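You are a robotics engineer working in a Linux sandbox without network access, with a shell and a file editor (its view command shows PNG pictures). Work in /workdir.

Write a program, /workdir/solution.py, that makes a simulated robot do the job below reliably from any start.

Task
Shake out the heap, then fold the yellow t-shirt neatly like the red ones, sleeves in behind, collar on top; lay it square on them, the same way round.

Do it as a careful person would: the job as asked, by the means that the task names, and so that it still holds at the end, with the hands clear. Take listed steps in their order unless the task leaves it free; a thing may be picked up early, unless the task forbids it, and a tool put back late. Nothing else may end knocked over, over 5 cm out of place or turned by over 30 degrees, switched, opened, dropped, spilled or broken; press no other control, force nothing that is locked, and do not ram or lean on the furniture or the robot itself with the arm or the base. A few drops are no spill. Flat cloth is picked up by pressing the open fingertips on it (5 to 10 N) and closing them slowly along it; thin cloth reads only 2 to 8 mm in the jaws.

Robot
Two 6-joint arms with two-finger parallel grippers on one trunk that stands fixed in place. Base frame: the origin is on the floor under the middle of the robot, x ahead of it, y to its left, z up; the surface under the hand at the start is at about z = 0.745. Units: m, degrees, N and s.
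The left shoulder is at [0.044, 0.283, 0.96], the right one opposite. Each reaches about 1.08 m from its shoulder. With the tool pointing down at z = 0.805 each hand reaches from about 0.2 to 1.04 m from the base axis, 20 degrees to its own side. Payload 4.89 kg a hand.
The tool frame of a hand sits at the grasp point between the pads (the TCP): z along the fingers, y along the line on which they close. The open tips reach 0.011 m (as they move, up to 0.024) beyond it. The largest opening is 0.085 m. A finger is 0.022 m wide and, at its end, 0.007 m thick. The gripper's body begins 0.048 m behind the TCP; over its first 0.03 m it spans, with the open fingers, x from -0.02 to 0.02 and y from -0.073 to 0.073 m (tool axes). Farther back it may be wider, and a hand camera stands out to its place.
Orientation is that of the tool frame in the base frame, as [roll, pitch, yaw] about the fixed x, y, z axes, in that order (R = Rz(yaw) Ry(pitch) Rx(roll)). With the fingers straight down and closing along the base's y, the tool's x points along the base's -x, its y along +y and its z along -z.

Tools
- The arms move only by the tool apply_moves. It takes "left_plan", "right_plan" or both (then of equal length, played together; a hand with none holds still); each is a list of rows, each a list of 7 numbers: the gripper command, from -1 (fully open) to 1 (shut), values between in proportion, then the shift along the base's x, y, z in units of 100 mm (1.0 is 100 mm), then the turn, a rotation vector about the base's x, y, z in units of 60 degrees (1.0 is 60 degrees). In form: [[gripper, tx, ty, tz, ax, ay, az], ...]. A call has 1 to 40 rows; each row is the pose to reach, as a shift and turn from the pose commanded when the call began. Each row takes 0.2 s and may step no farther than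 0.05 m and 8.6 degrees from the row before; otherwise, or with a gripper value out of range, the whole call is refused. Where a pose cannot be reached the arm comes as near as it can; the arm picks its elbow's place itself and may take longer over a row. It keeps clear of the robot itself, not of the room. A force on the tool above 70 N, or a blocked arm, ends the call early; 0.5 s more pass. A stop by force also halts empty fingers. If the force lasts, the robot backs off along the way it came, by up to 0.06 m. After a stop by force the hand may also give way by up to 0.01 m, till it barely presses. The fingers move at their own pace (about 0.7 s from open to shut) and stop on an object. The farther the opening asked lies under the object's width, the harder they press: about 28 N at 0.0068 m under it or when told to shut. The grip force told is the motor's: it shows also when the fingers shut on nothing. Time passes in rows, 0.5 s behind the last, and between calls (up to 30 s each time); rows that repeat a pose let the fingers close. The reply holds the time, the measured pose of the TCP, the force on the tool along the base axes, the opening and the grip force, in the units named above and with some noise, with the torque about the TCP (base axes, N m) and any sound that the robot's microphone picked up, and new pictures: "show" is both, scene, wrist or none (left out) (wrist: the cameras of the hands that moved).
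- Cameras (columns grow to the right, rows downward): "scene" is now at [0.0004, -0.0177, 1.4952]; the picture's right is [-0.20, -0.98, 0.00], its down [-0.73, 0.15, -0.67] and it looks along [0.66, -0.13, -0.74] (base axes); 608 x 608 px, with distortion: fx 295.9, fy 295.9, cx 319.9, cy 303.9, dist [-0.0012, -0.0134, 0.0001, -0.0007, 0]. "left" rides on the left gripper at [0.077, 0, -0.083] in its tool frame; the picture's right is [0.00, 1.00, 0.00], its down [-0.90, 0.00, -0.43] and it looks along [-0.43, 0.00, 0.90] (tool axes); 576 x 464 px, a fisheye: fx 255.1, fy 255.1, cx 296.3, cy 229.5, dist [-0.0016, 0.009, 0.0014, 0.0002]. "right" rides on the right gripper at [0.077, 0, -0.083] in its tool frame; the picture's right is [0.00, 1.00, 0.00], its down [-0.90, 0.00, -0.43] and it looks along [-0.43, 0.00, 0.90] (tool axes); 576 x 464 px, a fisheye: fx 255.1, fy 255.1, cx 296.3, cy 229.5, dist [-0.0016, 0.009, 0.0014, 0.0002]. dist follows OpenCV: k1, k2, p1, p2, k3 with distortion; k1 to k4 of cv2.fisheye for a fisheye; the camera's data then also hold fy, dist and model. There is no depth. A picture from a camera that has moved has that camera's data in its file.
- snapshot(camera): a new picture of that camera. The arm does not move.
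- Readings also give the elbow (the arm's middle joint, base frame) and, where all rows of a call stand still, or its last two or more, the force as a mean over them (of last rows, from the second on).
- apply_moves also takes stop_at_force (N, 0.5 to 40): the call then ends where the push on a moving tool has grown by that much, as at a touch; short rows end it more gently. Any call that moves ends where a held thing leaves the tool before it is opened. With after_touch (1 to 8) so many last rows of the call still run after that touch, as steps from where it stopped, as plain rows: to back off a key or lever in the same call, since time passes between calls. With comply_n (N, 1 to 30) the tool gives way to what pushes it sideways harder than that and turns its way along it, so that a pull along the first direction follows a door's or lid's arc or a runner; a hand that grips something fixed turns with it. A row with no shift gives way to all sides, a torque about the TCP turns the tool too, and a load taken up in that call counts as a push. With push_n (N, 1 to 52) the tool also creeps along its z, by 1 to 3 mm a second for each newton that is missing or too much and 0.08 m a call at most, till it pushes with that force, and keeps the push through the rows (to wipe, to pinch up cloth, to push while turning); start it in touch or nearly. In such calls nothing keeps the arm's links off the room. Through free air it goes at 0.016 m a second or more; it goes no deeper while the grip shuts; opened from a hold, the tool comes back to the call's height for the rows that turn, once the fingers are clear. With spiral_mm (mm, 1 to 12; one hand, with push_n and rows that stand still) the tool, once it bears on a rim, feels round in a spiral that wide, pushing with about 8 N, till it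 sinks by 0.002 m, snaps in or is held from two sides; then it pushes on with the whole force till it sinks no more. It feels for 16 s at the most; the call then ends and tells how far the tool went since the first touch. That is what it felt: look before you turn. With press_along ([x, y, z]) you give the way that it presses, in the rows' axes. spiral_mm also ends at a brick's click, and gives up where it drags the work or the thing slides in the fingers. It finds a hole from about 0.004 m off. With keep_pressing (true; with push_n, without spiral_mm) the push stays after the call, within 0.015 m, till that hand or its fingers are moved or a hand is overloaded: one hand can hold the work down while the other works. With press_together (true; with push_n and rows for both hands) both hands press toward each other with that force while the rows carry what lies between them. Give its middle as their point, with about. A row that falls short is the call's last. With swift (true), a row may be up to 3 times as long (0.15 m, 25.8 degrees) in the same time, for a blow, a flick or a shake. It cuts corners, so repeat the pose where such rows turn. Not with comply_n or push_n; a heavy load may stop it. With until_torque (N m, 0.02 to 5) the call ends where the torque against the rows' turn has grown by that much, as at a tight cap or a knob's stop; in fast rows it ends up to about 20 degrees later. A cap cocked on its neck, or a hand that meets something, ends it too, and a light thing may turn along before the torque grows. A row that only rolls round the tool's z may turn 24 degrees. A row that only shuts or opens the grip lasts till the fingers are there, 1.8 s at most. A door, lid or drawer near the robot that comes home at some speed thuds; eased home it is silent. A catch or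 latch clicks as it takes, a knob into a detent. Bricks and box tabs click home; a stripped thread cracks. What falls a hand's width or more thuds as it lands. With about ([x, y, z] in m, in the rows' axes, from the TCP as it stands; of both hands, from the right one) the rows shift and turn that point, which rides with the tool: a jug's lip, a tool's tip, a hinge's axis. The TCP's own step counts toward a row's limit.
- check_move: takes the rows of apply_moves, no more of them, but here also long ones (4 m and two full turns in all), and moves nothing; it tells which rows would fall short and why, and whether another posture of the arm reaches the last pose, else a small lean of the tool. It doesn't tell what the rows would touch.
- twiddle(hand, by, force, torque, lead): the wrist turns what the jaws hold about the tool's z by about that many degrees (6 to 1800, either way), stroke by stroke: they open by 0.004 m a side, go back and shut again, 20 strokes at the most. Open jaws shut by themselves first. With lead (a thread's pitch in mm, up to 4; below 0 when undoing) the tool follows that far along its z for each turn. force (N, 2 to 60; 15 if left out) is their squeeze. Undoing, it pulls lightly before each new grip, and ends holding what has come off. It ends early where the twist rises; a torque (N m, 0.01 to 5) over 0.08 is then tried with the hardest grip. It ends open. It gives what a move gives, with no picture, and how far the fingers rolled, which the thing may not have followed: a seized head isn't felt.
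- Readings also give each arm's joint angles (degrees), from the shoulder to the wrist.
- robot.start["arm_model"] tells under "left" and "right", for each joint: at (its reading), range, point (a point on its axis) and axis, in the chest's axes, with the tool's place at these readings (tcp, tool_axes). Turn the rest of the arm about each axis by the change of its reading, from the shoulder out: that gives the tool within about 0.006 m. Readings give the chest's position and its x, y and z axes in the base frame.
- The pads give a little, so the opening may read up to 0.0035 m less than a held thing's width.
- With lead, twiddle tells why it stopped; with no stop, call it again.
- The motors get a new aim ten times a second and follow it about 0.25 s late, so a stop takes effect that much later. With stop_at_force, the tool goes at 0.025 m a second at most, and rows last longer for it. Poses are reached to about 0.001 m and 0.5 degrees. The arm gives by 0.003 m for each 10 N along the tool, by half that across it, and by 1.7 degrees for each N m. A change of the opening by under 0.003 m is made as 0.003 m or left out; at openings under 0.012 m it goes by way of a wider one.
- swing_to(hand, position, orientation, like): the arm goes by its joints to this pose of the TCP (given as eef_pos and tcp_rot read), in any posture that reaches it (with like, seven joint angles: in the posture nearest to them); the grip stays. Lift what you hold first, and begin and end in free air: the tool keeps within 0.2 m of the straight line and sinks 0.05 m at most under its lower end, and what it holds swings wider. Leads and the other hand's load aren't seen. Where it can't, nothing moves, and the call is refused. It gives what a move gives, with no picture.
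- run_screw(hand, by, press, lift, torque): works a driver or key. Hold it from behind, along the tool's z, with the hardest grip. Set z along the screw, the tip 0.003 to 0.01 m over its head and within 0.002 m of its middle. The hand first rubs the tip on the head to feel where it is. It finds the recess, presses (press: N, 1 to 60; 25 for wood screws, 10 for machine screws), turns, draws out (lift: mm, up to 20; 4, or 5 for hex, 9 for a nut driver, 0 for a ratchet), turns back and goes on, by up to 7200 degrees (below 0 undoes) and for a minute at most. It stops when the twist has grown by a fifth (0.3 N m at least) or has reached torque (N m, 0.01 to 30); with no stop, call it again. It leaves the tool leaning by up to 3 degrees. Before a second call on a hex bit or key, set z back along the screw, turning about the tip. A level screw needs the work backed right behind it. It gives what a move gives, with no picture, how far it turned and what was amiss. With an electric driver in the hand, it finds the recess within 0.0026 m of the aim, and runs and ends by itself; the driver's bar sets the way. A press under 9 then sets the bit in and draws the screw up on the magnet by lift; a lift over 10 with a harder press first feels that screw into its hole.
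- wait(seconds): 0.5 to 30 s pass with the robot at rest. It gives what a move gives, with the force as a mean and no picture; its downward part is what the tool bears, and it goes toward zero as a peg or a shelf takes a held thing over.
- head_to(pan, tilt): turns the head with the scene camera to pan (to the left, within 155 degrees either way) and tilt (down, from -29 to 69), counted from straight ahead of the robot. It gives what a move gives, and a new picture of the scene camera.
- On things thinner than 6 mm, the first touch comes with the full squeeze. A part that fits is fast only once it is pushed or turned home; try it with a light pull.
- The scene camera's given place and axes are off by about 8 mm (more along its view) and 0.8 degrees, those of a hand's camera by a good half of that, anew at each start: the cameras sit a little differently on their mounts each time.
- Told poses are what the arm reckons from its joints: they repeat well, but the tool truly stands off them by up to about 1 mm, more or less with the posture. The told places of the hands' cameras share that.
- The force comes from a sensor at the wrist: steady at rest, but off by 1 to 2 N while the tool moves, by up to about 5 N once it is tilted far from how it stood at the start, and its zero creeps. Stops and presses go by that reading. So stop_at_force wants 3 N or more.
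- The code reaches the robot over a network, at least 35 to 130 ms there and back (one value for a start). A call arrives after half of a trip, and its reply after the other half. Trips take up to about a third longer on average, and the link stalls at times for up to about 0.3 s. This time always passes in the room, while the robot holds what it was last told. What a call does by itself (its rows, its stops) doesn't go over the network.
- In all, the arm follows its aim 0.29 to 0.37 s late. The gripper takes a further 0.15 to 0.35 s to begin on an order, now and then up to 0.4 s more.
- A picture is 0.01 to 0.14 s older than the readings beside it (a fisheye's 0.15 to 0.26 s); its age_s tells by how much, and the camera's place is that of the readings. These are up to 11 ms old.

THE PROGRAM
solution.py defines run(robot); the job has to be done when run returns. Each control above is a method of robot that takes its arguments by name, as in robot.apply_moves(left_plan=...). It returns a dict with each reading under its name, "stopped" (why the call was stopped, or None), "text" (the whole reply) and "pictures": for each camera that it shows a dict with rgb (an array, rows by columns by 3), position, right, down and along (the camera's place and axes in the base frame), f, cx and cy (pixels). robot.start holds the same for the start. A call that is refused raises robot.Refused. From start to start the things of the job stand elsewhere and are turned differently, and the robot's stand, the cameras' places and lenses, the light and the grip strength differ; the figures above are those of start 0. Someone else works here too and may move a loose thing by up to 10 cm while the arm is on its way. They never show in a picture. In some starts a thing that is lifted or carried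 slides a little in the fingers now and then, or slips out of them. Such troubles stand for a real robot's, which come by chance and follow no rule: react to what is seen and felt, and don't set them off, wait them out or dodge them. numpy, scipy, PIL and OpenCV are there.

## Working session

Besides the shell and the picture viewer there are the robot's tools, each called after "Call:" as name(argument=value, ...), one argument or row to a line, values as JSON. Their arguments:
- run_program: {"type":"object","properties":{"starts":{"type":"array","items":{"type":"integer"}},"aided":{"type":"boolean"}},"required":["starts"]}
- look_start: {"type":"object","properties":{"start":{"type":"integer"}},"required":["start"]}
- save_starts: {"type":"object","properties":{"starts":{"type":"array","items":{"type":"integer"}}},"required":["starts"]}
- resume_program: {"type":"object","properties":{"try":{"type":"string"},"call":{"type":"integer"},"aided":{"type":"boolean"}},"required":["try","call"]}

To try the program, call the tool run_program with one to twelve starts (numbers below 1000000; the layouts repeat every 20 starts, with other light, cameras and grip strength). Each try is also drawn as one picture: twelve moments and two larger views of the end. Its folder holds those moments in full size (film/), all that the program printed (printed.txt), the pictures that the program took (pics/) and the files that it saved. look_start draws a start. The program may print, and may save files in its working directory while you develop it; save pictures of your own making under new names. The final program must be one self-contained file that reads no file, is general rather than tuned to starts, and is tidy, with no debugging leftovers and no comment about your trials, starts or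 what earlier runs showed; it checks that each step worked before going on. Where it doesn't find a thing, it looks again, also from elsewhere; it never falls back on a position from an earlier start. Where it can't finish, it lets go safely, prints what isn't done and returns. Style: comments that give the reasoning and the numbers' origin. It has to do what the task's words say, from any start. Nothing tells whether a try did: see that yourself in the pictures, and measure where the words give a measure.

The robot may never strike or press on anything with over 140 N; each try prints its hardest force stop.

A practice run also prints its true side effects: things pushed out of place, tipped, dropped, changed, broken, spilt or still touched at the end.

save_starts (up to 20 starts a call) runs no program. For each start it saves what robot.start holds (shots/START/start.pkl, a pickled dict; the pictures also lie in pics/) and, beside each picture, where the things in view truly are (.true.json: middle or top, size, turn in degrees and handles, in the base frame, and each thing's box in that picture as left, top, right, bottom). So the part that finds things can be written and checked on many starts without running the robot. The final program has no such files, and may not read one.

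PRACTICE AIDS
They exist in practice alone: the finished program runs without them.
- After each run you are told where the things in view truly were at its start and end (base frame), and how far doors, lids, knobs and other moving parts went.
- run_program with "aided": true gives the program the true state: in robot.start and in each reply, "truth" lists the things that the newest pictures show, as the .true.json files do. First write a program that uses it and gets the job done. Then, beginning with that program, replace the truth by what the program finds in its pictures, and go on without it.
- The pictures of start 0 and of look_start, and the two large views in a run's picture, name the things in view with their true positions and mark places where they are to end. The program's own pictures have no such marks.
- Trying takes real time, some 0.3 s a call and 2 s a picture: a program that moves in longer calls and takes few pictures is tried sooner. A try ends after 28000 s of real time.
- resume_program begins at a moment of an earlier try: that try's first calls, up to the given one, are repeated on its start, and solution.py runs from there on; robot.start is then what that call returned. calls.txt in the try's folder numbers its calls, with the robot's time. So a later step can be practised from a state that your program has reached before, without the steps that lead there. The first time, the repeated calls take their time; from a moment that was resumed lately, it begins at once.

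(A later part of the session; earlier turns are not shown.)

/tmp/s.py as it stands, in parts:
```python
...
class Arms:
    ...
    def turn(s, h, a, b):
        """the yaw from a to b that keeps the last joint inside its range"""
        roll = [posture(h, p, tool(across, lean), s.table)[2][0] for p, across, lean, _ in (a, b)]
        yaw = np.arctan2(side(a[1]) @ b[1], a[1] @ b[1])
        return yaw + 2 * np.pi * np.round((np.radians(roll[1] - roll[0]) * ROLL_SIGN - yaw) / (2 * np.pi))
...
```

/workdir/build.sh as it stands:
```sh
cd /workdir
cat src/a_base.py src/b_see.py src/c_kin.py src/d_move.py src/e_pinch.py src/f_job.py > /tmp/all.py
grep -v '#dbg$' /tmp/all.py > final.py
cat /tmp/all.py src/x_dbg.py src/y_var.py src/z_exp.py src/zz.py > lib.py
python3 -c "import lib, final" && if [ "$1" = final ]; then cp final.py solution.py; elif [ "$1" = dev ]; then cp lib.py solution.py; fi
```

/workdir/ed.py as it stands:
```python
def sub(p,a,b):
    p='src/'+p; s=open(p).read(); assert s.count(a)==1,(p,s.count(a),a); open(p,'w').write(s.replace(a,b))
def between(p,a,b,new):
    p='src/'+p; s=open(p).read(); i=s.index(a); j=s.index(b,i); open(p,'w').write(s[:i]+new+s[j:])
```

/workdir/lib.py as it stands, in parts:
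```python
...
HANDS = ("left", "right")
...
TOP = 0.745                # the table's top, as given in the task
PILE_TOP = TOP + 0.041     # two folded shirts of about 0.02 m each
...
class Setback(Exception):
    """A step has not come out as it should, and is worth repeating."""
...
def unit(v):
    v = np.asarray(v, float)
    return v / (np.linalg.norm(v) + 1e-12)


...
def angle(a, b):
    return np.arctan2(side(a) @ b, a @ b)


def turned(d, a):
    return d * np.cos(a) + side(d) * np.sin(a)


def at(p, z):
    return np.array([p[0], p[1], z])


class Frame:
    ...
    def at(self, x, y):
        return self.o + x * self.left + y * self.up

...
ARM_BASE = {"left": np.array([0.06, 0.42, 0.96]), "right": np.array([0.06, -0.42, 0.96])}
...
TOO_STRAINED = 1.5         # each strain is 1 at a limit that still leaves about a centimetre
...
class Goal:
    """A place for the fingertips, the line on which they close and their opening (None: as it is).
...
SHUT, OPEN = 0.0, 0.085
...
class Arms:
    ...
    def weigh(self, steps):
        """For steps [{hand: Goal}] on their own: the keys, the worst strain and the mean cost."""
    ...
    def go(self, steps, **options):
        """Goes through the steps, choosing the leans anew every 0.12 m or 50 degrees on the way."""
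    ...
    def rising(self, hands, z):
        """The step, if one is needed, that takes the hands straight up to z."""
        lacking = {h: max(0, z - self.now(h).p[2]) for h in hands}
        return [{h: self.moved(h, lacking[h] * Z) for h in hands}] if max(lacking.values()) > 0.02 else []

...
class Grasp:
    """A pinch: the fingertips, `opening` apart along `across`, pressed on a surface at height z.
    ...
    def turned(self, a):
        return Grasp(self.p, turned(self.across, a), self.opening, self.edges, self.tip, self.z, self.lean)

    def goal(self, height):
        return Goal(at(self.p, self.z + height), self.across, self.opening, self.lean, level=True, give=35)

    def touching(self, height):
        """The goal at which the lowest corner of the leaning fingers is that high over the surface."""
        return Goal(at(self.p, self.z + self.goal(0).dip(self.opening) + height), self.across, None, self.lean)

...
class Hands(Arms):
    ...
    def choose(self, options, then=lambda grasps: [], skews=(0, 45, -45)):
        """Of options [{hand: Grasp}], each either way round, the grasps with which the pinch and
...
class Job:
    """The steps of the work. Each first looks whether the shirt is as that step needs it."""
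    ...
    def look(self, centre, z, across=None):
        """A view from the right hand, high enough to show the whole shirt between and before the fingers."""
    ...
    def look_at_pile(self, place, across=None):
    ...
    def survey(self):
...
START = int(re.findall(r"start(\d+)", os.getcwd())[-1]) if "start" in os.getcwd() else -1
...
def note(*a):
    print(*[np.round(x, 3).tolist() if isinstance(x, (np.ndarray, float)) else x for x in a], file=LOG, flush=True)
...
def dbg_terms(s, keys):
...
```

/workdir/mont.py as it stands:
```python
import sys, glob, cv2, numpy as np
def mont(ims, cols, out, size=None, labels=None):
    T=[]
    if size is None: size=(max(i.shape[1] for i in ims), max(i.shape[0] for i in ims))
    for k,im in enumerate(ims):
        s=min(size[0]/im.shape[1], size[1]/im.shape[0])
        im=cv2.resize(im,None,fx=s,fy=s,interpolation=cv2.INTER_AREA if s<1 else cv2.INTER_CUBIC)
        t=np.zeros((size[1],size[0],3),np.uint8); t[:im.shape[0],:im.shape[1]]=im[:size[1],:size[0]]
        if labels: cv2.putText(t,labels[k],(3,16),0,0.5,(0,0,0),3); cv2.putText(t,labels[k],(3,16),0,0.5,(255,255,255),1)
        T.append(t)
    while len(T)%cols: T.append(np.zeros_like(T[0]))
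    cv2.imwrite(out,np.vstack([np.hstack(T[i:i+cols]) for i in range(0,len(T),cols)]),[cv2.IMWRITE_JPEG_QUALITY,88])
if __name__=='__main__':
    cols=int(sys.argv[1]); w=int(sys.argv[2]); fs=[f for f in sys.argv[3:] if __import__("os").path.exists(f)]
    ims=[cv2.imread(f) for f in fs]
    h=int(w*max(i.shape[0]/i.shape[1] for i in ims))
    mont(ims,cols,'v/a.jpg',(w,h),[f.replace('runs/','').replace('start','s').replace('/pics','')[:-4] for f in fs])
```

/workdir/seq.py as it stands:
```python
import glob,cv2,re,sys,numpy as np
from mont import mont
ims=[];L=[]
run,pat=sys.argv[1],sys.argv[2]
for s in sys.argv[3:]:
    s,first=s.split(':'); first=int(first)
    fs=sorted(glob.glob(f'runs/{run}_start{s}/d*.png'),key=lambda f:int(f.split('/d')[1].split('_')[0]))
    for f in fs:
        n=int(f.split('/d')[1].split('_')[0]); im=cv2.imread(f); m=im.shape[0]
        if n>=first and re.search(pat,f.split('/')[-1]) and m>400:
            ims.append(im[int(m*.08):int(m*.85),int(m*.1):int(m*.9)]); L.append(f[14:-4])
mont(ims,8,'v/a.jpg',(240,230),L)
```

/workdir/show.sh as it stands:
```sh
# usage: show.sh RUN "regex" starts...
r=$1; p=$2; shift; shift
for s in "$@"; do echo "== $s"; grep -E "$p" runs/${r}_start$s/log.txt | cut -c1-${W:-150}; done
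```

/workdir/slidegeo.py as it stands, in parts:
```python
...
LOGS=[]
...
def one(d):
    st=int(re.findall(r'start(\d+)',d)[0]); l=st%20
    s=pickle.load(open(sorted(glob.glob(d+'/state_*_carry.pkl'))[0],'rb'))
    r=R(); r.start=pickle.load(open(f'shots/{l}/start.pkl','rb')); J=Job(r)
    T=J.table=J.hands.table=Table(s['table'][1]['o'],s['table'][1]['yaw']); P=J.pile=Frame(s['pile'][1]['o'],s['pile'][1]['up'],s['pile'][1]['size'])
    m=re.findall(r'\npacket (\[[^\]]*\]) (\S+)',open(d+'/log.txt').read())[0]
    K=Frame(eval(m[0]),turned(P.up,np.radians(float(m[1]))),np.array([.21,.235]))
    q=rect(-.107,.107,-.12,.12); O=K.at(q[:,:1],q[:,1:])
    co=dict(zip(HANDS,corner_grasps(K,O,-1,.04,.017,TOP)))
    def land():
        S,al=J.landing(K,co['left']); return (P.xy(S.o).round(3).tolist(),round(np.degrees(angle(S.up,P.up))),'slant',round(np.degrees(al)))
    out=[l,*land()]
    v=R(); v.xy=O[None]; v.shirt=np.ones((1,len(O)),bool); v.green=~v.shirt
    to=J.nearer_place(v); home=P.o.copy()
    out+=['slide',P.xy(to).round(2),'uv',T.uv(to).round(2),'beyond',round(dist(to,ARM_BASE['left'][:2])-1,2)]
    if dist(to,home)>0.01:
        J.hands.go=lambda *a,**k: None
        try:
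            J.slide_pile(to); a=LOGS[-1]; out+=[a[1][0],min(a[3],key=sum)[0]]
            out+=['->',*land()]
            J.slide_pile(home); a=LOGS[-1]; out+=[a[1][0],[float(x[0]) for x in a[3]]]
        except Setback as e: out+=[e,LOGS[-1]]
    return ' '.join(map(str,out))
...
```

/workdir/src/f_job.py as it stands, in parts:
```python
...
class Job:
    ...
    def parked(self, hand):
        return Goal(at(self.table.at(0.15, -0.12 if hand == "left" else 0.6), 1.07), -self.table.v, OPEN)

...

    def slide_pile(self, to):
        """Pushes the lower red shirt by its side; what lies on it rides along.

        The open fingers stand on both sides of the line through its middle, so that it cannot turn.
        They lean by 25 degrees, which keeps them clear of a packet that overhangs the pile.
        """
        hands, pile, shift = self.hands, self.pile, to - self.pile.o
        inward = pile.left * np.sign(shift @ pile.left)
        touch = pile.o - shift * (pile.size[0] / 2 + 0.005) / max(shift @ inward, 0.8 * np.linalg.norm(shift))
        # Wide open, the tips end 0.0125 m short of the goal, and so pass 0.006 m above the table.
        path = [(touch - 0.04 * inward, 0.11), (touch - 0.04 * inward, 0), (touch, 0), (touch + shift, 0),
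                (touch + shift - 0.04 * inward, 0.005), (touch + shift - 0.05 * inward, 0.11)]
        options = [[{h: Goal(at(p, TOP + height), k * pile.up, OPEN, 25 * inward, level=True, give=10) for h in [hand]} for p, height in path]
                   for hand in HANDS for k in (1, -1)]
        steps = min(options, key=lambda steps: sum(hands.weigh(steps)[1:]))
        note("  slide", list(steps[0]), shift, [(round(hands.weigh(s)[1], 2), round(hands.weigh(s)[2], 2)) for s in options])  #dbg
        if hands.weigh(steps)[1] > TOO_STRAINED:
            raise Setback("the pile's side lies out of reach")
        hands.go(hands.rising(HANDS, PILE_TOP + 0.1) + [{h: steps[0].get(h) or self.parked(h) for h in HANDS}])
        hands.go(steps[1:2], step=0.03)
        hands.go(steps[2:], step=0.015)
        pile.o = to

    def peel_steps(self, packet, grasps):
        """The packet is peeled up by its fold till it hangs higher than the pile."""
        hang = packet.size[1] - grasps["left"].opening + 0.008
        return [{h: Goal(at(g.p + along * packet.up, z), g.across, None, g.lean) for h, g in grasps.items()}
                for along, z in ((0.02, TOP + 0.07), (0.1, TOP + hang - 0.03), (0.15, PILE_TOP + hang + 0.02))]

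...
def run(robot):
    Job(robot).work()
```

```bash
cd /workdir && python3 - <<'EOF'
from ed import sub, between
f='f_job.py'
between(f,'''    def slide_pile(self, to):''','''    def peel_steps(self, packet, grasps):''','''    def slide_pile(self, to, wish):
        """Pushes the pile by its side, just above the table; what lies on it rides along.

        The open fingers stand on both sides of the line through its middle, so that it cannot turn.
        They lean toward it by `wish` degrees if they can.
        """
        hands, pile, shift = self.hands, self.pile, to - self.pile.o
        inward = pile.left * np.sign(shift @ pile.left)
        touch = pile.o - shift * (pile.size[0] / 2 + 0.005) / max(shift @ inward, 0.8 * np.linalg.norm(shift))
        # Wide open, the tips end 0.0125 m short of their goal, and so pass 0.006 m above the table.
        path = [(touch - 0.035 * inward, 0.11), (touch - 0.035 * inward, 0), (touch, 0), (touch + shift, 0),
                (touch + shift - 0.035 * inward, 0.005), (touch + shift - 0.045 * inward, 0.11)]
        rated = []
        for hand, k, lean in itertools.product(HANDS, (1, -1), (0, 12, 25)):
            steps, strain, cost = hands.weigh([{hand: Goal(at(p, TOP + z), k * pile.up, OPEN, lean * inward, level=True, give=1)} for p, z in path])
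            rated.append((strain + cost + abs(lean - wish) / 50, strain, steps))
        _, strain, steps = min(rated, key=lambda rating: rating[0])
        note("  slide", list(steps[0]), shift, float(strain), float(next(iter(steps[0].values())).lean @ inward), dbg_terms(hands, steps))  #dbg
        if strain > TOO_STRAINED:
            raise Setback("the pile's side lies out of reach")
        hands.go(hands.rising(HANDS, PILE_TOP + 0.1) + [{h: steps[0].get(h) or self.parked(h) for h in HANDS}])
        hands.run(steps[1:2], step=0.03)
        hands.run(steps[2:], step=0.015)
        pile.o = to

''')
s=open('slidegeo.py').read()
s=s.replace("J.hands.go=lambda","J.hands.run=J.hands.go=lambda").replace("J.slide_pile(to); a=LOGS[-1]; out+=[a[1][0],min(a[3],key=sum)[0]]","J.slide_pile(to,12); a=LOGS[-1]; out+=[a[1][0],round(a[3],1),round(a[4]),a[5]]").replace("J.slide_pile(home); a=LOGS[-1]; out+=[a[1][0],[float(x[0]) for x in a[3]]]","J.slide_pile(home,25); a=LOGS[-1]; out+=[a[1][0],round(a[3],1),round(a[4]),a[5]]")
open('slidegeo.py','w').write(s)
EOF
sh build.sh none; timeout 550 python3 slidegeo.py 0 1 2 3 4 6 9 12 15 16 17 18 19
```

```text
0 [0.0, 0.0] 0 slant 10 slide [ 0.07 -0.01] uv [0.2  0.56] beyond -0.02 right 0.0 0 {} -> [0.0, 0.0] 0 slant 0 left 0.0 25 {}
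1 [0.0, 0.0] 0 slant 30 slide [ 0.09 -0.04] uv [0.21 0.57] beyond -0.02 right 1.1 0 {'rrack': (1.1, 0)} -> [0.0, 0.0] 0 slant 0 right 0.0 25 {}
2 [0.039, -0.01] 0 slant 30 slide [ 0.11 -0.05] uv [0.27 0.48] beyond 0.03 right 0.0 12 {} -> [0.0, 0.0] 0 slant 30 right 0.0 25 {}
3 [0.0, 0.0] 0 slant 20 slide [ 0.18 -0.02] uv [0.14 0.5 ] beyond -0.03 right 0.0 12 {} -> [0.0, 0.0] 0 slant 0 right 0.0 25 {}
4 [0.0, 0.0] 0 slant 30 slide [ 0.1  -0.05] uv [0.23 0.59] beyond -0.02 right 0.3 0 {'rrack': (0.3, 1)} -> [0.0, 0.0] 0 slant 0 right 0.0 25 {}
6 [0.0, 0.0] 0 slant 10 slide [ 0.11 -0.01] uv [0.24 0.54] beyond -0.02 right 0.0 12 {} -> [0.0, 0.0] 0 slant 0 right 0.0 25 {}
9 [0.3, -0.007] 0 slant 10 slide [ 0.25 -0.02] uv [0.13 0.46] beyond 0.18 right 1.1 0 {'rspan': (1.1, 0)} -> [0.019, 0.021] 12 slant 20 right 0.0 25 {}
12 [0.0, 0.0] 0 slant 30 slide [ 0.1  -0.05] uv [0.2  0.58] beyond -0.02 right 0.0 0 {} -> [0.0, 0.0] 0 slant 0 right 0.0 25 {}
15 [0.097, -0.025] 0 slant 30 slide [ 0.2  -0.09] uv [0.21 0.47] beyond 0.01 right 0.4 0 {'rrack': (0.4, 1)} -> [0.0, 0.0] 0 slant 20 right 0.0 25 {}
16 [0.034, 0.031] 16 slant 20 slide [ 0.11 -0.05] uv [0.16 0.52] beyond 0.1 the pile's side lies out of reach ('  slide', ['right'], array([-0.11986388,  0.00571407]), 27.717301338152755, 0.0, {'rspan': (27.7, 0)})
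17 [0.008, -0.005] 0 slant 30 slide [ 0.19 -0.09] uv [0.17 0.46] beyond -0.01 right 0.0 12 {} -> [0.0, 0.0] 0 slant 0 right 0.0 25 {}
18 [0.007, 0.007] 4 slant 30 slide [ 0.13 -0.06] uv [0.18 0.46] beyond 0.05 the pile's side lies out of reach ('  slide', ['right'], array([-0.1096412 ,  0.08705634]), 10.21937497154386, 0.0, {'rspan': (10.2, 0)})
19 [0.0, 0.0] 0 slant 20 slide [ 0.1  -0.05] uv [0.19 0.52] beyond -0.01 right 0.0 12 {} -> [0.0, 0.0] 0 slant 0 right 0.0 25 {}
```

```bash
cd /workdir && cat > src/zz.py <<'EOF'
def reds(job, tag):
    job.look(job.pile.o, PILE_TOP, job.table.u)
    note("REDS", tag, "want", job.pile.o, [(t["centre"], t["yaw"], t["tilt"]) for t in job.hands.reply.get("truth") or [] if "red" in t["name"]])
def top_drag(job, to, force):
    hands, pile = job.hands, job.pile
    g = hands.choose([{"right": Grasp(pile.o, a, 0.07, z=PILE_TOP)} for a in (pile.up, pile.left)])[0]["right"]
    g.lean = hands.weigh([{"right": g.goal(0)}])[0][0]["right"].lean
    hands.go([{"right": Goal(at(g.p, PILE_TOP + 0.06), g.across, g.opening, g.lean, give=5)}])
    hands.run([{"right": g.touching(0.02)}])
    hands.run([{"right": g.touching(-0.015)}], stop_at_force=force)
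    hands.shift({"right": at(to - pile.o, 0)}, step=0.015)
    hands.shift({"right": 0.06 * Z})
    pile.o = to
def run(robot):
    job = Job(robot); job.step = "survey"; job.survey()
    reds(job, "start"); home = job.pile.o.copy()
    way = turned(job.pile.left, np.clip(angle(job.pile.left, unit(ARM_BASE["left"][:2] - home)), -0.43, 0.43))
    to = home + (0.2 if START % 20 in (9, 15, 17) else 0.11) * way
    try:
        if START >= 100: top_drag(job, to, 5 if START < 200 else 12)
        else: job.slide_pile(to, 12)
        reds(job, "fetched")
        job.pile = job.look_at_pile(job.pile.o)[0]
        job.slide_pile(home, 25)
        reds(job, "returned")
    except Setback as e:
        note("SETBACK", e)
EOF
sh build.sh dev
```

```text
(no output)
```

Call:
run_program(
  starts=[15,9,1,17,116,115,118,216,209],
  aided=true,
)

```text
start 15: the program ran to its end; ended at 44 s after 12 calls; force stops 0; side effects: none; picture: runs/046_start15/film.png
truly, at the start (base frame, m): yellow t-shirt middle [0.744, -0.054, 0.777], its own corners (two of the hem, then the upper outer ends) [[0.708, -0.004, 0.746], [0.767, -0.041, 0.746], [0.763, -0.159, 0.749], [0.717, -0.091, 0.746]], the middle of its top edge [0.716, -0.077, 0.804], 18% lying open; switch base leaflet middle [1.079, 0.312, 1.213], turned -90.0 degrees
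truly, at the end (base frame, m): yellow t-shirt middle [0.744, -0.054, 0.777], its own corners (two of the hem, then the upper outer ends) [[0.708, -0.004, 0.746], [0.767, -0.041, 0.746], [0.763, -0.159, 0.749], [0.717, -0.091, 0.746]], the middle of its top edge [0.716, -0.077, 0.804], 18% lying open; folded red t-shirt middle [0.674, -0.596, 0.776], turned -114.0 degrees; folded red t-shirt middle [0.681, -0.596, 0.755], turned -111.0 degrees

start 9: the program ran to its end; ended at 46 s after 12 calls; force stops 0; side effects: none; picture: runs/046_start9/film.png
truly, at the start (base frame, m): yellow t-shirt middle [0.771, -0.343, 0.777], its own corners (two of the hem, then the upper outer ends) [[0.77, -0.282, 0.746], [0.799, -0.345, 0.746], [0.729, -0.441, 0.749], [0.729, -0.358, 0.746]], the middle of its top edge [0.735, -0.347, 0.804], 18% lying open
truly, at the end (base frame, m): yellow t-shirt middle [0.771, -0.343, 0.777], its own corners (two of the hem, then the upper outer ends) [[0.77, -0.282, 0.746], [0.799, -0.345, 0.746], [0.729, -0.441, 0.749], [0.729, -0.358, 0.746]], the middle of its top edge [0.735, -0.347, 0.804], 18% lying open; folded red t-shirt middle [0.683, -0.848, 0.776], turned -70.0 degrees; folded red t-shirt middle [0.688, -0.826, 0.755], turned -68.0 degrees

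start 1: the program ran to its end; ended at 41 s after 12 calls; force stops 0; side effects: none; picture: runs/046_start1/film.png
truly, at the start (base frame, m): yellow t-shirt middle [0.79, 0.119, 0.777], its own corners (two of the hem, then the upper outer ends) [[0.768, 0.175, 0.746], [0.817, 0.126, 0.746], [0.784, 0.012, 0.749], [0.756, 0.09, 0.746]], the middle of its top edge [0.758, 0.103, 0.804], 18% lying open; switch base leaflet middle [1.079, 0.462, 1.213], turned -90.0 degrees
truly, at the end (base frame, m): yellow t-shirt middle [0.79, 0.119, 0.777], its own corners (two of the hem, then the upper outer ends) [[0.768, 0.175, 0.746], [0.817, 0.126, 0.746], [0.784, 0.012, 0.749], [0.756, 0.09, 0.746]], the middle of its top edge [0.758, 0.103, 0.804], 18% lying open; folded red t-shirt middle [0.663, -0.437, 0.776], turned -110.0 degrees; folded red t-shirt middle [0.671, -0.44, 0.755], turned -109.0 degrees

start 17: the program ran to its end; ended at 44 s after 12 calls; force stops 0; side effects: none; picture: runs/046_start17/film.png
truly, at the start (base frame, m): yellow t-shirt middle [0.747, -0.134, 0.777], its own corners (two of the hem, then the upper outer ends) [[0.738, -0.074, 0.746], [0.774, -0.133, 0.746], [0.717, -0.237, 0.748], [0.706, -0.155, 0.746]], the middle of its top edge [0.712, -0.142, 0.804], 18% lying open; switch base leaflet middle [1.029, 0.262, 1.213], turned -90.0 degrees; folded red t-shirt middle [0.639, -0.628, 0.776], turned -92.0 degrees; folded red t-shirt middle [0.648, -0.627, 0.755], turned -94.0 degrees
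truly, at the end (base frame, m): yellow t-shirt middle [0.747, -0.134, 0.777], its own corners (two of the hem, then the upper outer ends) [[0.738, -0.074, 0.746], [0.774, -0.133, 0.746], [0.717, -0.237, 0.748], [0.706, -0.155, 0.746]], the middle of its top edge [0.712, -0.142, 0.804], 18% lying open; folded red t-shirt middle [0.613, -0.608, 0.776], turned -103.0 degrees; folded red t-shirt middle [0.624, -0.615, 0.755], turned -100.0 degrees

start 116: the program ran to its end; ended at 45 s after 15 calls; force stops 0; side effects: none; picture: runs/046_start116/film.png
truly, at the start (base frame, m): yellow t-shirt middle [0.75, 0.052, 0.777], its own corners (two of the hem, then the upper outer ends) [[0.695, 0.077, 0.746], [0.764, 0.075, 0.746], [0.819, -0.03, 0.749], [0.745, 0.006, 0.746]], the middle of its top edge [0.738, 0.018, 0.804], 18% lying open; switch base leaflet middle [0.648, 0.524, 1.213], turned -45.0 degrees; folded red t-shirt middle [0.968, -0.348, 0.776], turned -26.0 degrees; folded red t-shirt middle [0.965, -0.333, 0.755], turned -28.0 degrees
truly, at the end (base frame, m): yellow t-shirt middle [0.75, 0.052, 0.777], its own corners (two of the hem, then the upper outer ends) [[0.695, 0.077, 0.746], [0.764, 0.075, 0.746], [0.819, -0.03, 0.749], [0.745, 0.006, 0.746]], the middle of its top edge [0.738, 0.018, 0.804], 18% lying open; folded red t-shirt middle [0.967, -0.348, 0.776], turned -27.0 degrees; folded red t-shirt middle [0.965, -0.332, 0.755], turned -29.0 degrees

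start 115: the program ran to its end; ended at 40 s after 13 calls; force stops 0; side effects: tee pile is still touched; picture: runs/046_start115/film.png
truly, at the start (base frame, m): yellow t-shirt middle [0.744, -0.054, 0.777], its own corners (two of the hem, then the upper outer ends) [[0.708, -0.004, 0.746], [0.767, -0.041, 0.746], [0.763, -0.159, 0.749], [0.717, -0.091, 0.746]], the middle of its top edge [0.716, -0.077, 0.804], 18% lying open
truly, at the end (base frame, m): yellow t-shirt middle [0.744, -0.054, 0.777], its own corners (two of the hem, then the upper outer ends) [[0.708, -0.004, 0.746], [0.767, -0.041, 0.746], [0.763, -0.159, 0.749], [0.717, -0.091, 0.746]], the middle of its top edge [0.716, -0.077, 0.804], 18% lying open; folded red t-shirt middle [0.684, -0.615, 0.773], turned -102.0 degrees; folded red t-shirt middle [0.697, -0.619, 0.755], turned -107.0 degrees

start 118: the program ran to its end; ended at 48 s after 15 calls; force stops 0; side effects: none; picture: runs/046_start118/film.png
truly, at the start (base frame, m): yellow t-shirt middle [0.739, 0.029, 0.777], its own corners (two of the hem, then the upper outer ends) [[0.679, 0.039, 0.746], [0.746, 0.055, 0.746], [0.826, -0.032, 0.749], [0.745, -0.016, 0.746]], the middle of its top edge [0.735, -0.007, 0.804], 18% lying open; switch base leaflet middle [0.648, 0.524, 1.213], turned -45.0 degrees
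truly, at the end (base frame, m): yellow t-shirt middle [0.739, 0.029, 0.777], its own corners (two of the hem, then the upper outer ends) [[0.679, 0.039, 0.746], [0.746, 0.055, 0.746], [0.826, -0.032, 0.749], [0.745, -0.016, 0.746]], the middle of its top edge [0.735, -0.007, 0.804], 18% lying open; folded red t-shirt middle [0.941, -0.382, 0.776], turned -63.0 degrees; folded red t-shirt middle [0.948, -0.375, 0.755], turned -65.0 degrees

start 216: the program ran to its end; ended at 40 s after 14 calls; force stops 0; side effects: none; picture: runs/046_start216/film.png
truly, at the start (base frame, m): yellow t-shirt middle [0.75, 0.051, 0.777], its own corners (two of the hem, then the upper outer ends) [[0.695, 0.077, 0.746], [0.764, 0.075, 0.746], [0.819, -0.03, 0.749], [0.745, 0.006, 0.746]], the middle of its top edge [0.738, 0.018, 0.804], 18% lying open; switch base leaflet middle [0.648, 0.524, 1.213], turned -45.0 degrees; folded red t-shirt middle [0.968, -0.348, 0.776], turned -26.0 degrees; folded red t-shirt middle [0.965, -0.333, 0.755], turned -28.0 degrees
truly, at the end (base frame, m): yellow t-shirt middle [0.75, 0.051, 0.777], its own corners (two of the hem, then the upper outer ends) [[0.695, 0.077, 0.746], [0.764, 0.075, 0.746], [0.819, -0.03, 0.749], [0.745, 0.006, 0.746]], the middle of its top edge [0.738, 0.018, 0.804], 18% lying open; folded red t-shirt middle [0.953, -0.345, 0.776], turned -40.0 degrees; folded red t-shirt middle [0.955, -0.332, 0.755], turned -38.0 degrees

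start 209: the program ran to its end; ended at 45 s after 15 calls; force stops 0; side effects: none; picture: runs/046_start209/film.png
truly, at the start (base frame, m): yellow t-shirt middle [0.771, -0.343, 0.777], its own corners (two of the hem, then the upper outer ends) [[0.77, -0.282, 0.746], [0.799, -0.345, 0.746], [0.729, -0.441, 0.749], [0.729, -0.358, 0.746]], the middle of its top edge [0.735, -0.347, 0.804], 18% lying open
truly, at the end (base frame, m): yellow t-shirt middle [0.771, -0.343, 0.777], its own corners (two of the hem, then the upper outer ends) [[0.77, -0.282, 0.746], [0.799, -0.345, 0.746], [0.729, -0.441, 0.749], [0.729, -0.358, 0.746]], the middle of its top edge [0.735, -0.347, 0.804], 18% lying open; folded red t-shirt middle [0.68, -0.846, 0.776], turned -69.0 degrees; folded red t-shirt middle [0.693, -0.838, 0.755], turned -67.0 degrees
```

```bash
cd /workdir; W=200 sh show.sh 046 "REDS|SETB|slide|stopped" 15 9 1 17 116 115 118 216 209
```

```text
== 15
REDS start want [0.686, -0.62] [([0.687, -0.619, 0.776], -105.0, 0), ([0.697, -0.62, 0.755], -107.0, 0)]
  slide ['right'] [-0.03, 0.198] 0.449 0.0 {'rrack': (0.4, 1)}
REDS fetched want [0.656, -0.423] [([0.679, -0.437, 0.776], -108.0, 0), ([0.686, -0.483, 0.755], -107.0, 0)]
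  slide ['right'] [0.017, -0.172] 0.0 25.0 {}
REDS returned want [0.686, -0.62] [([0.674, -0.596, 0.776], -114.0, 0), ([0.681, -0.596, 0.755], -111.0, 0)]
== 9
REDS start want [0.701, -0.853] [([0.703, -0.851, 0.776], -62.0, 0), ([0.709, -0.842, 0.755], -64.0, 0)]
  slide ['right'] [-0.09, 0.179] 0.756 0.0 {'rspan': (0.8, 0)}
REDS fetched want [0.611, -0.675] [([0.601, -0.673, 0.776], -60.0, 0), ([0.616, -0.678, 0.755], -63.0, 0)]
  slide ['right'] [0.096, -0.171] 0.0 25.0 {}
REDS returned want [0.701, -0.853] [([0.683, -0.848, 0.776], -70.0, 0), ([0.688, -0.826, 0.755], -68.0, 0)]
== 1
REDS start want [0.674, -0.451] [([0.675, -0.451, 0.776], -103.0, 0), ([0.685, -0.453, 0.755], -105.0, 0)]
  slide ['right'] [-0.022, 0.108] 1.213 0.0 {'rrack': (1.2, 1)}
REDS fetched want [0.652, -0.343] [([0.663, -0.341, 0.776], -104.0, 0), ([0.671, -0.36, 0.755], -104.0, 0)]
  slide ['right'] [0.022, -0.112] 0.0 25.0 {}
REDS returned want [0.674, -0.451] [([0.663, -0.437, 0.776], -110.0, 0), ([0.671, -0.44, 0.755], -109.0, 0)]
== 17
REDS start want [0.638, -0.629] [([0.639, -0.628, 0.776], -92.0, 0), ([0.648, -0.627, 0.755], -94.0, 0)]
  slide ['right'] [-0.069, 0.188] 0.018 12.0 {}
REDS fetched want [0.569, -0.441] [([0.597, -0.448, 0.776], -97.0, 0), ([0.61, -0.481, 0.755], -97.0, 0)]
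  slide ['right'] [0.043, -0.182] 0.0 25.0 {}
REDS returned want [0.638, -0.629] [([0.613, -0.608, 0.776], -103.0, 0), ([0.624, -0.615, 0.755], -100.0, 0)]
== 116
REDS start want [0.969, -0.352] [([0.968, -0.348, 0.776], -26.0, 0), ([0.965, -0.333, 0.755], -28.0, 0)]
   mv7 t=24.0 r=29 1 ('r', [0.9647, -0.3493, 0.8027], [9, -5], [0.3, 0.1, -0.2], 0.0704) stopped in row 1 (right hand): the force on the tool changed by as much as was asked; the commanded pose now li
REDS fetched want [0.885, -0.28] [([0.966, -0.347, 0.776], -26.0, 0), ([0.963, -0.332, 0.755], -29.0, 0)]
  slide ['right'] [0.004, -0.002] 0.0 25.0 {}
REDS returned want [0.969, -0.352] [([0.967, -0.348, 0.776], -27.0, 0), ([0.965, -0.332, 0.755], -29.0, 0)]
== 115
REDS start want [0.687, -0.62] [([0.687, -0.619, 0.776], -105.0, 0), ([0.697, -0.62, 0.755], -107.0, 0)]
   mv7 t=23.7 r=24 1 ('r', [0.6874, -0.6195, 0.802], [0, 0], [-0.4, 0.9, 0.9], 0.0704) stopped in row 1 (right hand): the force on the tool changed by as much as was asked; the commanded pose now lies
REDS fetched want [0.658, -0.422] [([0.688, -0.618, 0.776], -105.0, 0), ([0.697, -0.619, 0.755], -107.0, 0)]
  slide ['right'] [0.001, -0.0] 0.0 12.0 {}
SETBACK an arm fell short of its pose
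== 118
REDS start want [0.939, -0.38] [([0.938, -0.377, 0.776], -63.0, 0), ([0.944, -0.369, 0.755], -66.0, 0)]
   mv7 t=25.1 r=32 1 ('r', [0.9391, -0.3793, 0.8011], [0, 0], [0.1, -0.5, 0.5], 0.0704) stopped in row 1 (right hand): the force on the tool changed by as much as was asked; the commanded pose now lie
REDS fetched want [0.858, -0.306] [([0.929, -0.37, 0.776], -65.0, 0), ([0.935, -0.362, 0.755], -68.0, 0)]
  slide ['right'] [0.011, -0.004] 0.0 25.0 {}
REDS returned want [0.939, -0.38] [([0.941, -0.382, 0.776], -63.0, 0), ([0.948, -0.375, 0.755], -65.0, 0)]
== 216
REDS start want [0.968, -0.35] [([0.968, -0.348, 0.776], -26.0, 0), ([0.965, -0.333, 0.755], -28.0, 0)]
REDS fetched want [0.884, -0.279] [([0.906, -0.302, 0.776], -32.0, 0), ([0.926, -0.306, 0.755], -33.0, 0)]
  slide ['right'] [0.055, -0.034] 0.0 25.0 {}
REDS returned want [0.968, -0.35] [([0.953, -0.345, 0.776], -40.0, 0), ([0.955, -0.332, 0.755], -38.0, 0)]
== 209
REDS start want [0.702, -0.853] [([0.703, -0.851, 0.776], -62.0, 0), ([0.709, -0.842, 0.755], -64.0, 0)]
REDS fetched want [0.612, -0.674] [([0.621, -0.688, 0.776], -62.0, 0), ([0.639, -0.703, 0.755], -64.0, 0)]
  slide ['right'] [0.081, -0.167] 0.0 25.0 {}
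REDS returned want [0.702, -0.853] [([0.68, -0.846, 0.776], -69.0, 0), ([0.693, -0.838, 0.755], -67.0, 0)]
```

```bash
cd /workdir && W=220 sh show.sh 046 "mv" 15 17 209; python3 seq.py 046 "pile" 15:1 17:1 9:1 209:1 216:1; ls runs/046_start15/film
```

```text
== 15
   mv1 t=4.4 r=7 12 ('l', [0.6001, 0.1837, 1.0933], [0, 0], [0.2, -0.3, -0.1], 0.0852) ('r', [0.7021, -0.6508, 1.1436], [0, 0], [0.2, 0.2, 0.0], 0.0852)   RED [0.687, -0.619]
   mv2 t=10.1 r=14 24 ('l', [0.6002, 0.1839, 1.0933], [0, 0], [-0.1, -0.1, 0.1], 0.0852) ('r', [0.6827, -0.5931, 1.1436], [0, 0], [-0.1, -0.1, -0.4], 0.0852)   RED [0.687, -0.619]
   mv3 t=13.4 r=18 12 ('l', [0.6002, 0.1838, 1.0933], [0, 0], [0.1, -0.1, -0.6], 0.0852) ('r', [0.6025, -0.1361, 1.1436], [0, 0], [-0.2, 0.1, -0.1], 0.0852)  
   mv4 t=17.7 r=23 15 ('l', [0.5926, 0.1918, 1.0936], [0, 0], [0.0, -0.2, -0.2], 0.0852) ('r', [0.6862, -0.6507, 1.1436], [0, 0], [-0.2, 0.1, -0.1], 0.0852)   RED [0.687, -0.619]
   mv5 t=20.4 r=26 9 ('l', [0.5924, 0.1916, 1.0938], [0, 0], [-0.3, 0.4, 0.1], 0.0852) ('r', [0.6961, -0.7698, 0.8784], [-6, -6], [0.4, 0.1, 0.7], 0.0852)   RED [0.687, -0.619]
   mv6 t=21.9 r=27 4 ('r', [0.6941, -0.7721, 0.769], [0, 0], [0.2, 0.2, 0.4], 0.0852)   RED [0.687, -0.619]
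   mv7 t=28.2 r=34 28 ('r', [0.6615, -0.5842, 0.8781], [0, 0], [0.3, -0.1, -0.6], 0.0852)   RED [0.679, -0.437]
   mv8 t=30.4 r=38 7 ('l', [0.5926, 0.1914, 1.0936], [0, 0], [0.1, -0.3, 0.0], 0.0852) ('r', [0.6564, -0.4518, 1.1431], [0, 0], [-0.1, 0.0, -0.2], 0.0852)   RED [0.679, -0.437]
   mv9 t=33.2 r=40 9 ('l', [0.5924, 0.1916, 1.0937], [0, 0], [-0.1, 0.0, 0.0], 0.0852) ('r', [0.6695, -0.2739, 0.8764], [-8, -24], [0.6, 0.2, 0.2], 0.0852)   RED [0.679, -0.437]
   mv10 t=34.7 r=41 4 ('r', [0.67, -0.2741, 0.7662], [-8, -24], [0.6, -0.2, 0.5], 0.0852)   RED [0.679, -0.437]
   mv11 t=40.6 r=48 26 ('r', [0.6898, -0.4372, 0.8765], [-8, -24], [0.6, -0.3, 0.1], 0.0852)   RED [0.674, -0.596]
   mv12 t=43.5 r=52 10 ('l', [0.5925, 0.1914, 1.0937], [0, 0], [0.0, 0.4, -0.6], 0.0852) ('r', [0.6863, -0.6504, 1.1439], [0, 0], [0.4, 0.1, -0.2], 0.0852)   RED [0.674, -0.596]
== 17
   mv1 t=4.5 r=7 12 ('l', [0.5449, 0.1371, 1.0931], [0, 0], [-0.1, 0.0, 0.4], 0.0853) ('r', [0.6216, -0.6562, 1.143], [0, 0], [0.4, 0.1, 0.3], 0.0853)   RED [0.639, -0.628]
   mv2 t=10.3 r=13 24 ('l', [0.5449, 0.1373, 1.0931], [0, 0], [-0.1, 0.5, 0.3], 0.0853) ('r', [0.6334, -0.5943, 1.1433], [0, 0], [0.3, -0.4, 0.3], 0.0853)   RED [0.639, -0.628]
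   mv3 t=13.6 r=17 12 ('l', [0.545, 0.1374, 1.093], [0, 0], [0.2, 0.2, 0.2], 0.0853) ('r', [0.5445, -0.1824, 1.143], [0, 0], [0.7, 0.0, 0.5], 0.0853)  
   mv4 t=18.0 r=23 15 ('l', [0.5494, 0.1452, 1.0934], [0, 0], [-0.2, -0.4, 0.1], 0.0853) ('r', [0.6383, -0.6592, 1.1426], [0, 0], [0.0, 0.2, 0.2], 0.0853)   RED [0.639, -0.628]
   mv5 t=20.7 r=25 9 ('l', [0.5492, 0.1455, 1.0935], [0, 0], [-0.1, 0.0, 0.2], 0.0853) ('r', [0.6769, -0.7805, 0.8781], [0, 8], [-0.1, -0.3, 0.5], 0.0853)   RED [0.639, -0.628]
   mv6 t=22.2 r=26 4 ('r', [0.6765, -0.782, 0.7677], [1, 12], [-0.1, -0.4, 0.4], 0.0853)   RED [0.639, -0.628]
   mv7 t=28.6 r=32 28 ('r', [0.6064, -0.6049, 0.8776], [1, 12], [-0.3, 0.0, 0.1], 0.0853)   RED [0.597, -0.448]
   mv8 t=30.9 r=35 7 ('l', [0.549, 0.1456, 1.0934], [0, 0], [0.2, -0.3, -0.1], 0.0853) ('r', [0.5692, -0.471, 1.1437], [0, 0], [-0.4, -0.3, -0.1], 0.0853)   RED [0.597, -0.448]
   mv9 t=33.6 r=37 9 ('l', [0.5491, 0.1458, 1.0932], [0, 0], [-0.1, -0.1, 0.1], 0.0853) ('r', [0.5731, -0.2805, 0.8762], [-3, -25], [0.7, -1.1, 0.4], 0.0853)   RED [0.597, -0.448]
   mv10 t=35.2 r=38 4 ('r', [0.5733, -0.2805, 0.7664], [-3, -25], [1.0, -0.6, 0.8], 0.0853)   RED [0.597, -0.448]
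   mv11 t=41.4 r=44 27 ('r', [0.6164, -0.4526, 0.8765], [-3, -25], [0.9, -0.7, -0.2], 0.0853)   RED [0.613, -0.608]
   mv12 t=44.2 r=47 10 ('l', [0.549, 0.1452, 1.0937], [0, 0], [0.2, -0.6, 0.4], 0.0853) ('r', [0.6372, -0.6589, 1.1433], [0, 0], [0.5, -0.1, 0.2], 0.0853)   RED [0.613, -0.608]
== 209
   mv1 t=4.5 r=8 12 ('l', [0.5943, -0.0669, 1.093], [0, 0], [-0.4, 0.3, 0.2], 0.0853) ('r', [0.7033, -0.8166, 1.1437], [0, 0], [0.1, -0.5, 0.3], 0.0853)   RED [0.703, -0.851]
   mv2 t=5.7 r=11 2 ('l', [0.5943, -0.0668, 1.093], [0, 0], [-0.1, 0.1, 0.5], 0.0853) ('r', [0.6641, -0.8588, 1.1438], [5, -4], [0.5, 0.4, -0.3], 0.0853)   RED [0.703, -0.851]
   mv3 t=11.3 r=18 24 ('l', [0.5941, -0.0668, 1.0931], [0, 0], [-0.1, 0.2, 0.7], 0.0853) ('r', [0.6967, -0.8228, 1.143], [0, 0], [-0.3, -0.8, -0.4], 0.0853)   RED [0.703, -0.851]
   mv4 t=14.6 r=22 12 ('l', [0.5942, -0.0668, 1.093], [0, 0], [0.3, 0.4, 0.3], 0.0853) ('r', [0.5933, -0.387, 1.1431], [0, 0], [0.5, 0.1, -0.1], 0.0853)  
   mv5 t=19.0 r=27 16 ('l', [0.6007, -0.053, 1.0939], [0, 0], [0.3, -0.3, 0.0], 0.0853) ('r', [0.6663, -0.8582, 1.1439], [5, -4], [0.0, -0.2, -0.3], 0.0853)   RED [0.703, -0.851]
   mv6 t=21.6 r=29 9 ('r', [0.7009, -0.853, 0.8696], [0, 0], [-0.2, -0.4, 0.6], 0.0699)   RED [0.703, -0.851]
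   mv7 t=22.4 r=29 1 ('r', [0.7016, -0.853, 0.8298], [0, 0], [0.3, -0.5, 0.4], 0.0705)   RED [0.703, -0.851]
   mv8 t=24.5 r=31 1 ('r', [0.7019, -0.8534, 0.7976], [0, 0], [1.2, -0.2, 6.3], 0.0707)   RED [0.703, -0.851]
   mv9 t=28.0 r=37 14 ('r', [0.613, -0.6759, 0.7976], [0, 0], [2.1, -3.8, 5.7], 0.0707)   RED [0.622, -0.688]
   mv10 t=29.1 r=38 2 ('r', [0.6117, -0.6751, 0.8543], [0, 0], [0.9, -0.3, 0.0], 0.0699)   RED [0.621, -0.688]
   mv11 t=31.6 r=42 8 ('l', [0.6008, -0.0533, 1.0936], [0, 0], [0.3, 0.0, 0.2], 0.0853) ('r', [0.611, -0.7051, 1.1436], [0, 0], [0.6, 0.2, -0.2], 0.0853)   RED [0.621, -0.688]
   mv12 t=34.5 r=44 9 ('l', [0.6009, -0.0535, 1.0935], [0, 0], [0.1, -0.1, 0.1], 0.0853) ('r', [0.5516, -0.5419, 0.8765], [10, -23], [1.4, -1.2, -0.8], 0.0853)   RED [0.621, -0.688]
   mv13 t=36.0 r=44 4 ('r', [0.5517, -0.5422, 0.7661], [10, -23], [1.1, -0.2, -0.4], 0.0853)   RED [0.621, -0.688]
   mv14 t=42.1 r=51 27 ('r', [0.6286, -0.699, 0.8763], [10, -23], [1.1, -0.6, -1.2], 0.0853)   RED [0.68, -0.846]
   mv15 t=44.9 r=55 10 ('l', [0.6008, -0.0535, 1.0935], [0, 0], [0.3, 0.3, 0.3], 0.0853) ('r', [0.6666, -0.8579, 1.1442], [5, -4], [1.3, 0.1, -0.1], 0.0853)   RED [0.68, -0.846]
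00_0s.png
01_10s.png
02_10s.png
03_18s.png
04_18s.png
05_28s.png
06_28s.png
07_35s.png
08_35s.png
09_41s.png
10_41s.png
11_44s.png
```

View /workdir/runs/046_start15/film.png

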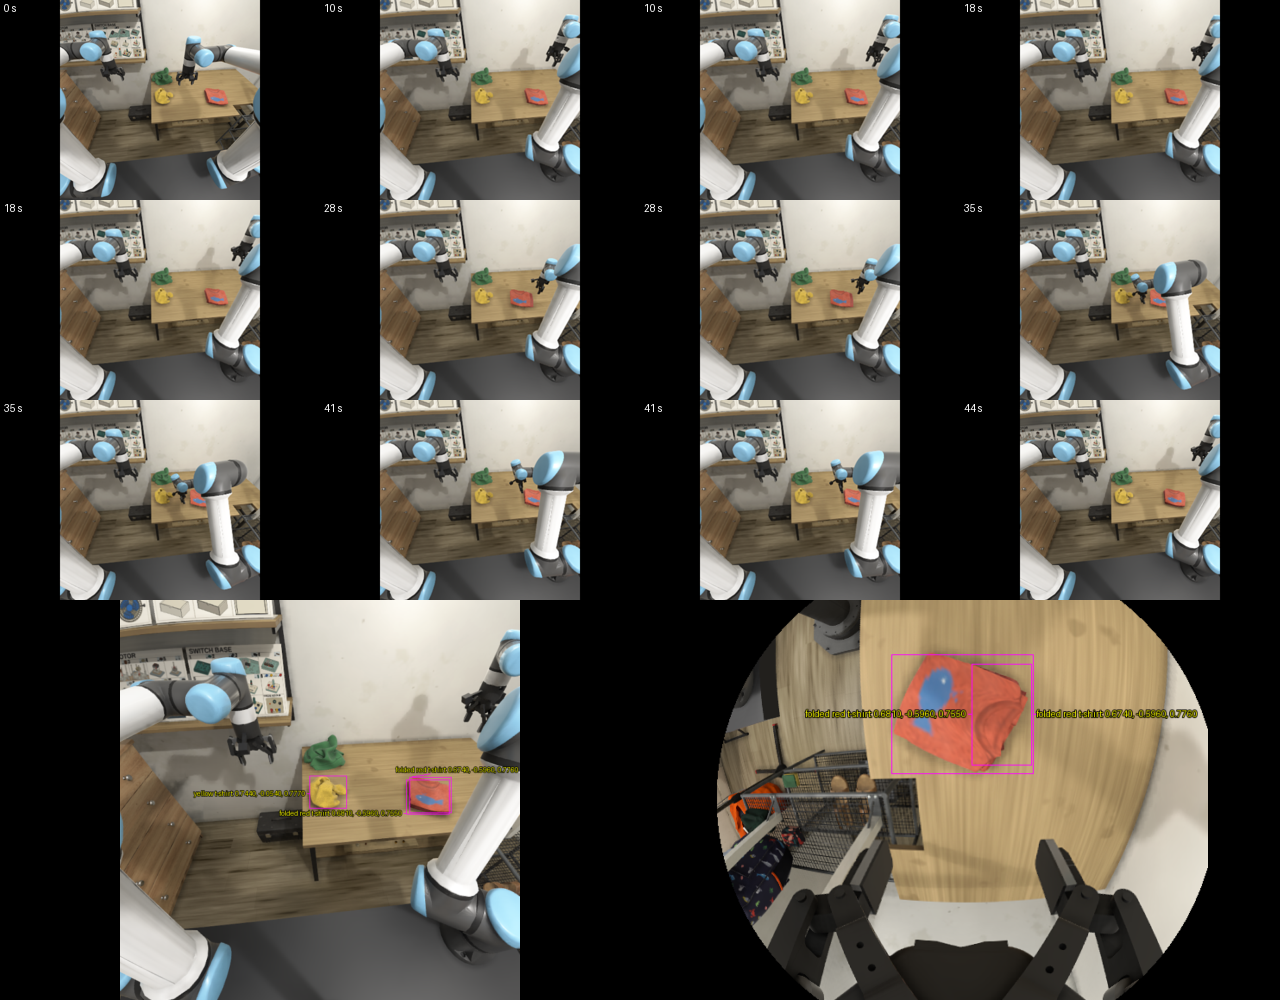

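View /workdir/v/a.jpg

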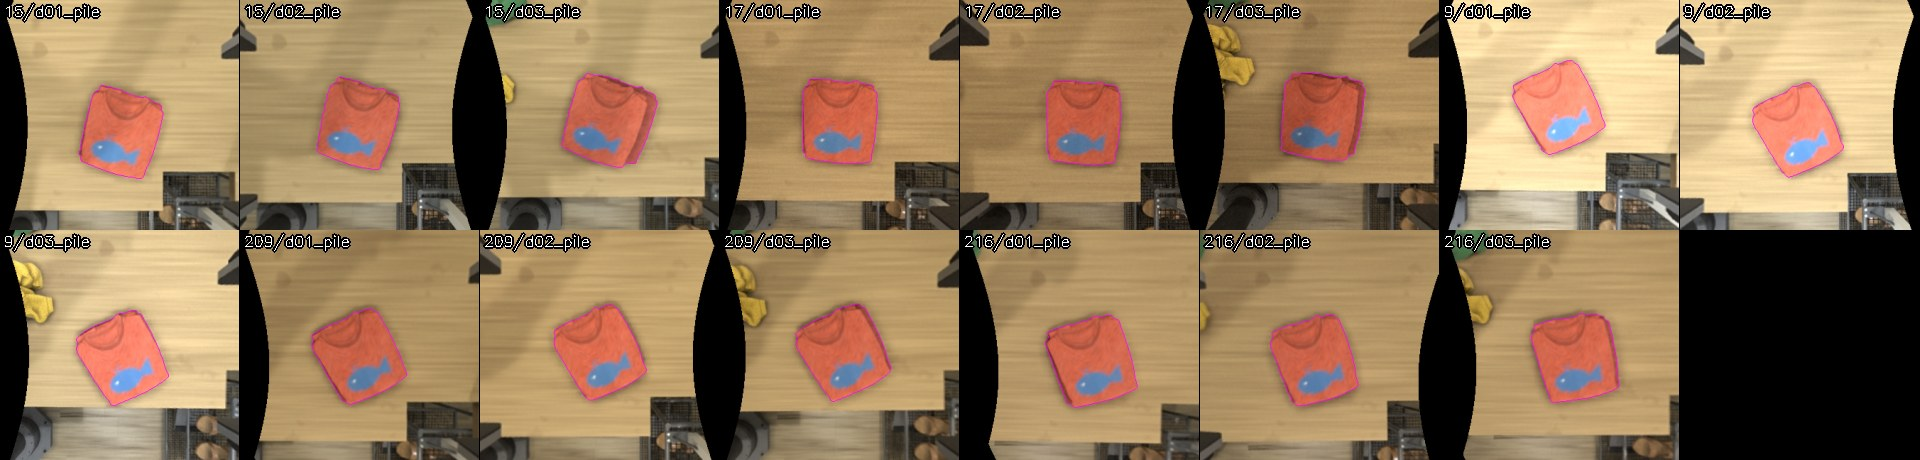

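```bash
cd /workdir && python3 - <<'EOF'
from ed import sub, between
f='f_job.py'
between(f,'''        # Wide open, the tips end 0.0125''','''        _, strain, steps = min(rated, key=lambda rating: rating[0])
        note("  slide"''','''        path = [(touch - 0.035 * inward, 0.11), (touch - 0.035 * inward, 0), (touch, 0), (touch + shift, 0),
                (touch + shift - 0.035 * inward, 0.005), (touch + shift - 0.045 * inward, 0.11)]
        rated = []
        for hand, k, lean in itertools.product(HANDS, (1, -1), LEANS):
            # Wide open, the tips end 0.0125 m short of their goal; they are 0.022 m wide.
            low = TOP + SKIM - 0.0125 * np.cos(np.radians(lean)) + 0.011 * np.sin(np.radians(lean))
            steps, strain, cost = hands.weigh([{hand: Goal(at(p, low + z), k * pile.up, OPEN, lean * inward, level=True, give=1)} for p, z in path])
            rated.append((strain + cost + abs(lean - wish) / 50, strain, steps))
''')
sub(f,"hands.run(steps[2:], step=0.015)","hands.run(steps[2:], step=PACE)")
s=open('src/zz.py').read()
s=s[:s.index('def top_drag')]+'''
V = {0: (0.002, 0, 0.015), 1: (0.002, 12, 0.015), 2: (0.002, 25, 0.015), 3: (0.002, 0, 0.007), 4: (0.002, 25, 0.007), 5: (0.002, 40, 0.015)}
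SKIM, LEAN, PACE = V[START // 100] if START >= 0 else V[0]
LEANS = (LEAN,)
TOO_STRAINED = 3
def run(robot):
    job = Job(robot); job.step = "survey"; job.survey(); note("REDS var", V[START // 100])
    reds(job, "start"); home = job.pile.o.copy()
    way = turned(job.pile.left, np.clip(angle(job.pile.left, unit(ARM_BASE["left"][:2] - home)), -0.43, 0.43))
    to = home + 0.2 * way
    try:
        job.slide_pile(to, 12)
        reds(job, "fetched")
        job.pile = job.look_at_pile(job.pile.o)[0]
        job.slide_pile(home, 25)
        reds(job, "returned")
    except Setback as e:
        note("SETBACK", e)
'''
open('src/zz.py','w').write(s)
EOF
sh build.sh dev
cat > reds.py <<'EOF'
import sys,glob,re,numpy as np
for d in sorted(glob.glob(f'runs/{sys.argv[1]}_start*'),key=lambda d:(int(d.split('start')[1])%20,int(d.split('start')[1]))):
    out=[d.split('start')[1]]; first=None
    for l in open(d+'/log.txt'):
        if l.startswith('REDS var') or 'SETB' in l: out.append(l[8:].strip())
        elif l.startswith('  slide'): out.append('('+l.split('] ')[-1].strip()[:28]+')')
        elif l.startswith('REDS'):
            want=np.array(eval(l.split('want ')[1].split(' [(')[0])); R=sorted(eval('[('+l.split(' [(')[1]),key=lambda r:-r[0][2])
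            t=np.array(R[0][0][:2]); rel=t-R[-1][0][:2]
            if first is None: first=(rel,R[0][1],R[-1][1]); continue
            out.append('| err %s shear %s turn %d,%d'%(((t-want)*1000).round().astype(int),((rel-first[0])*1000).round().astype(int),R[0][1]-first[1],R[-1][1]-first[2]))
    print(*out)
EOF
```

```text
(no output)
```

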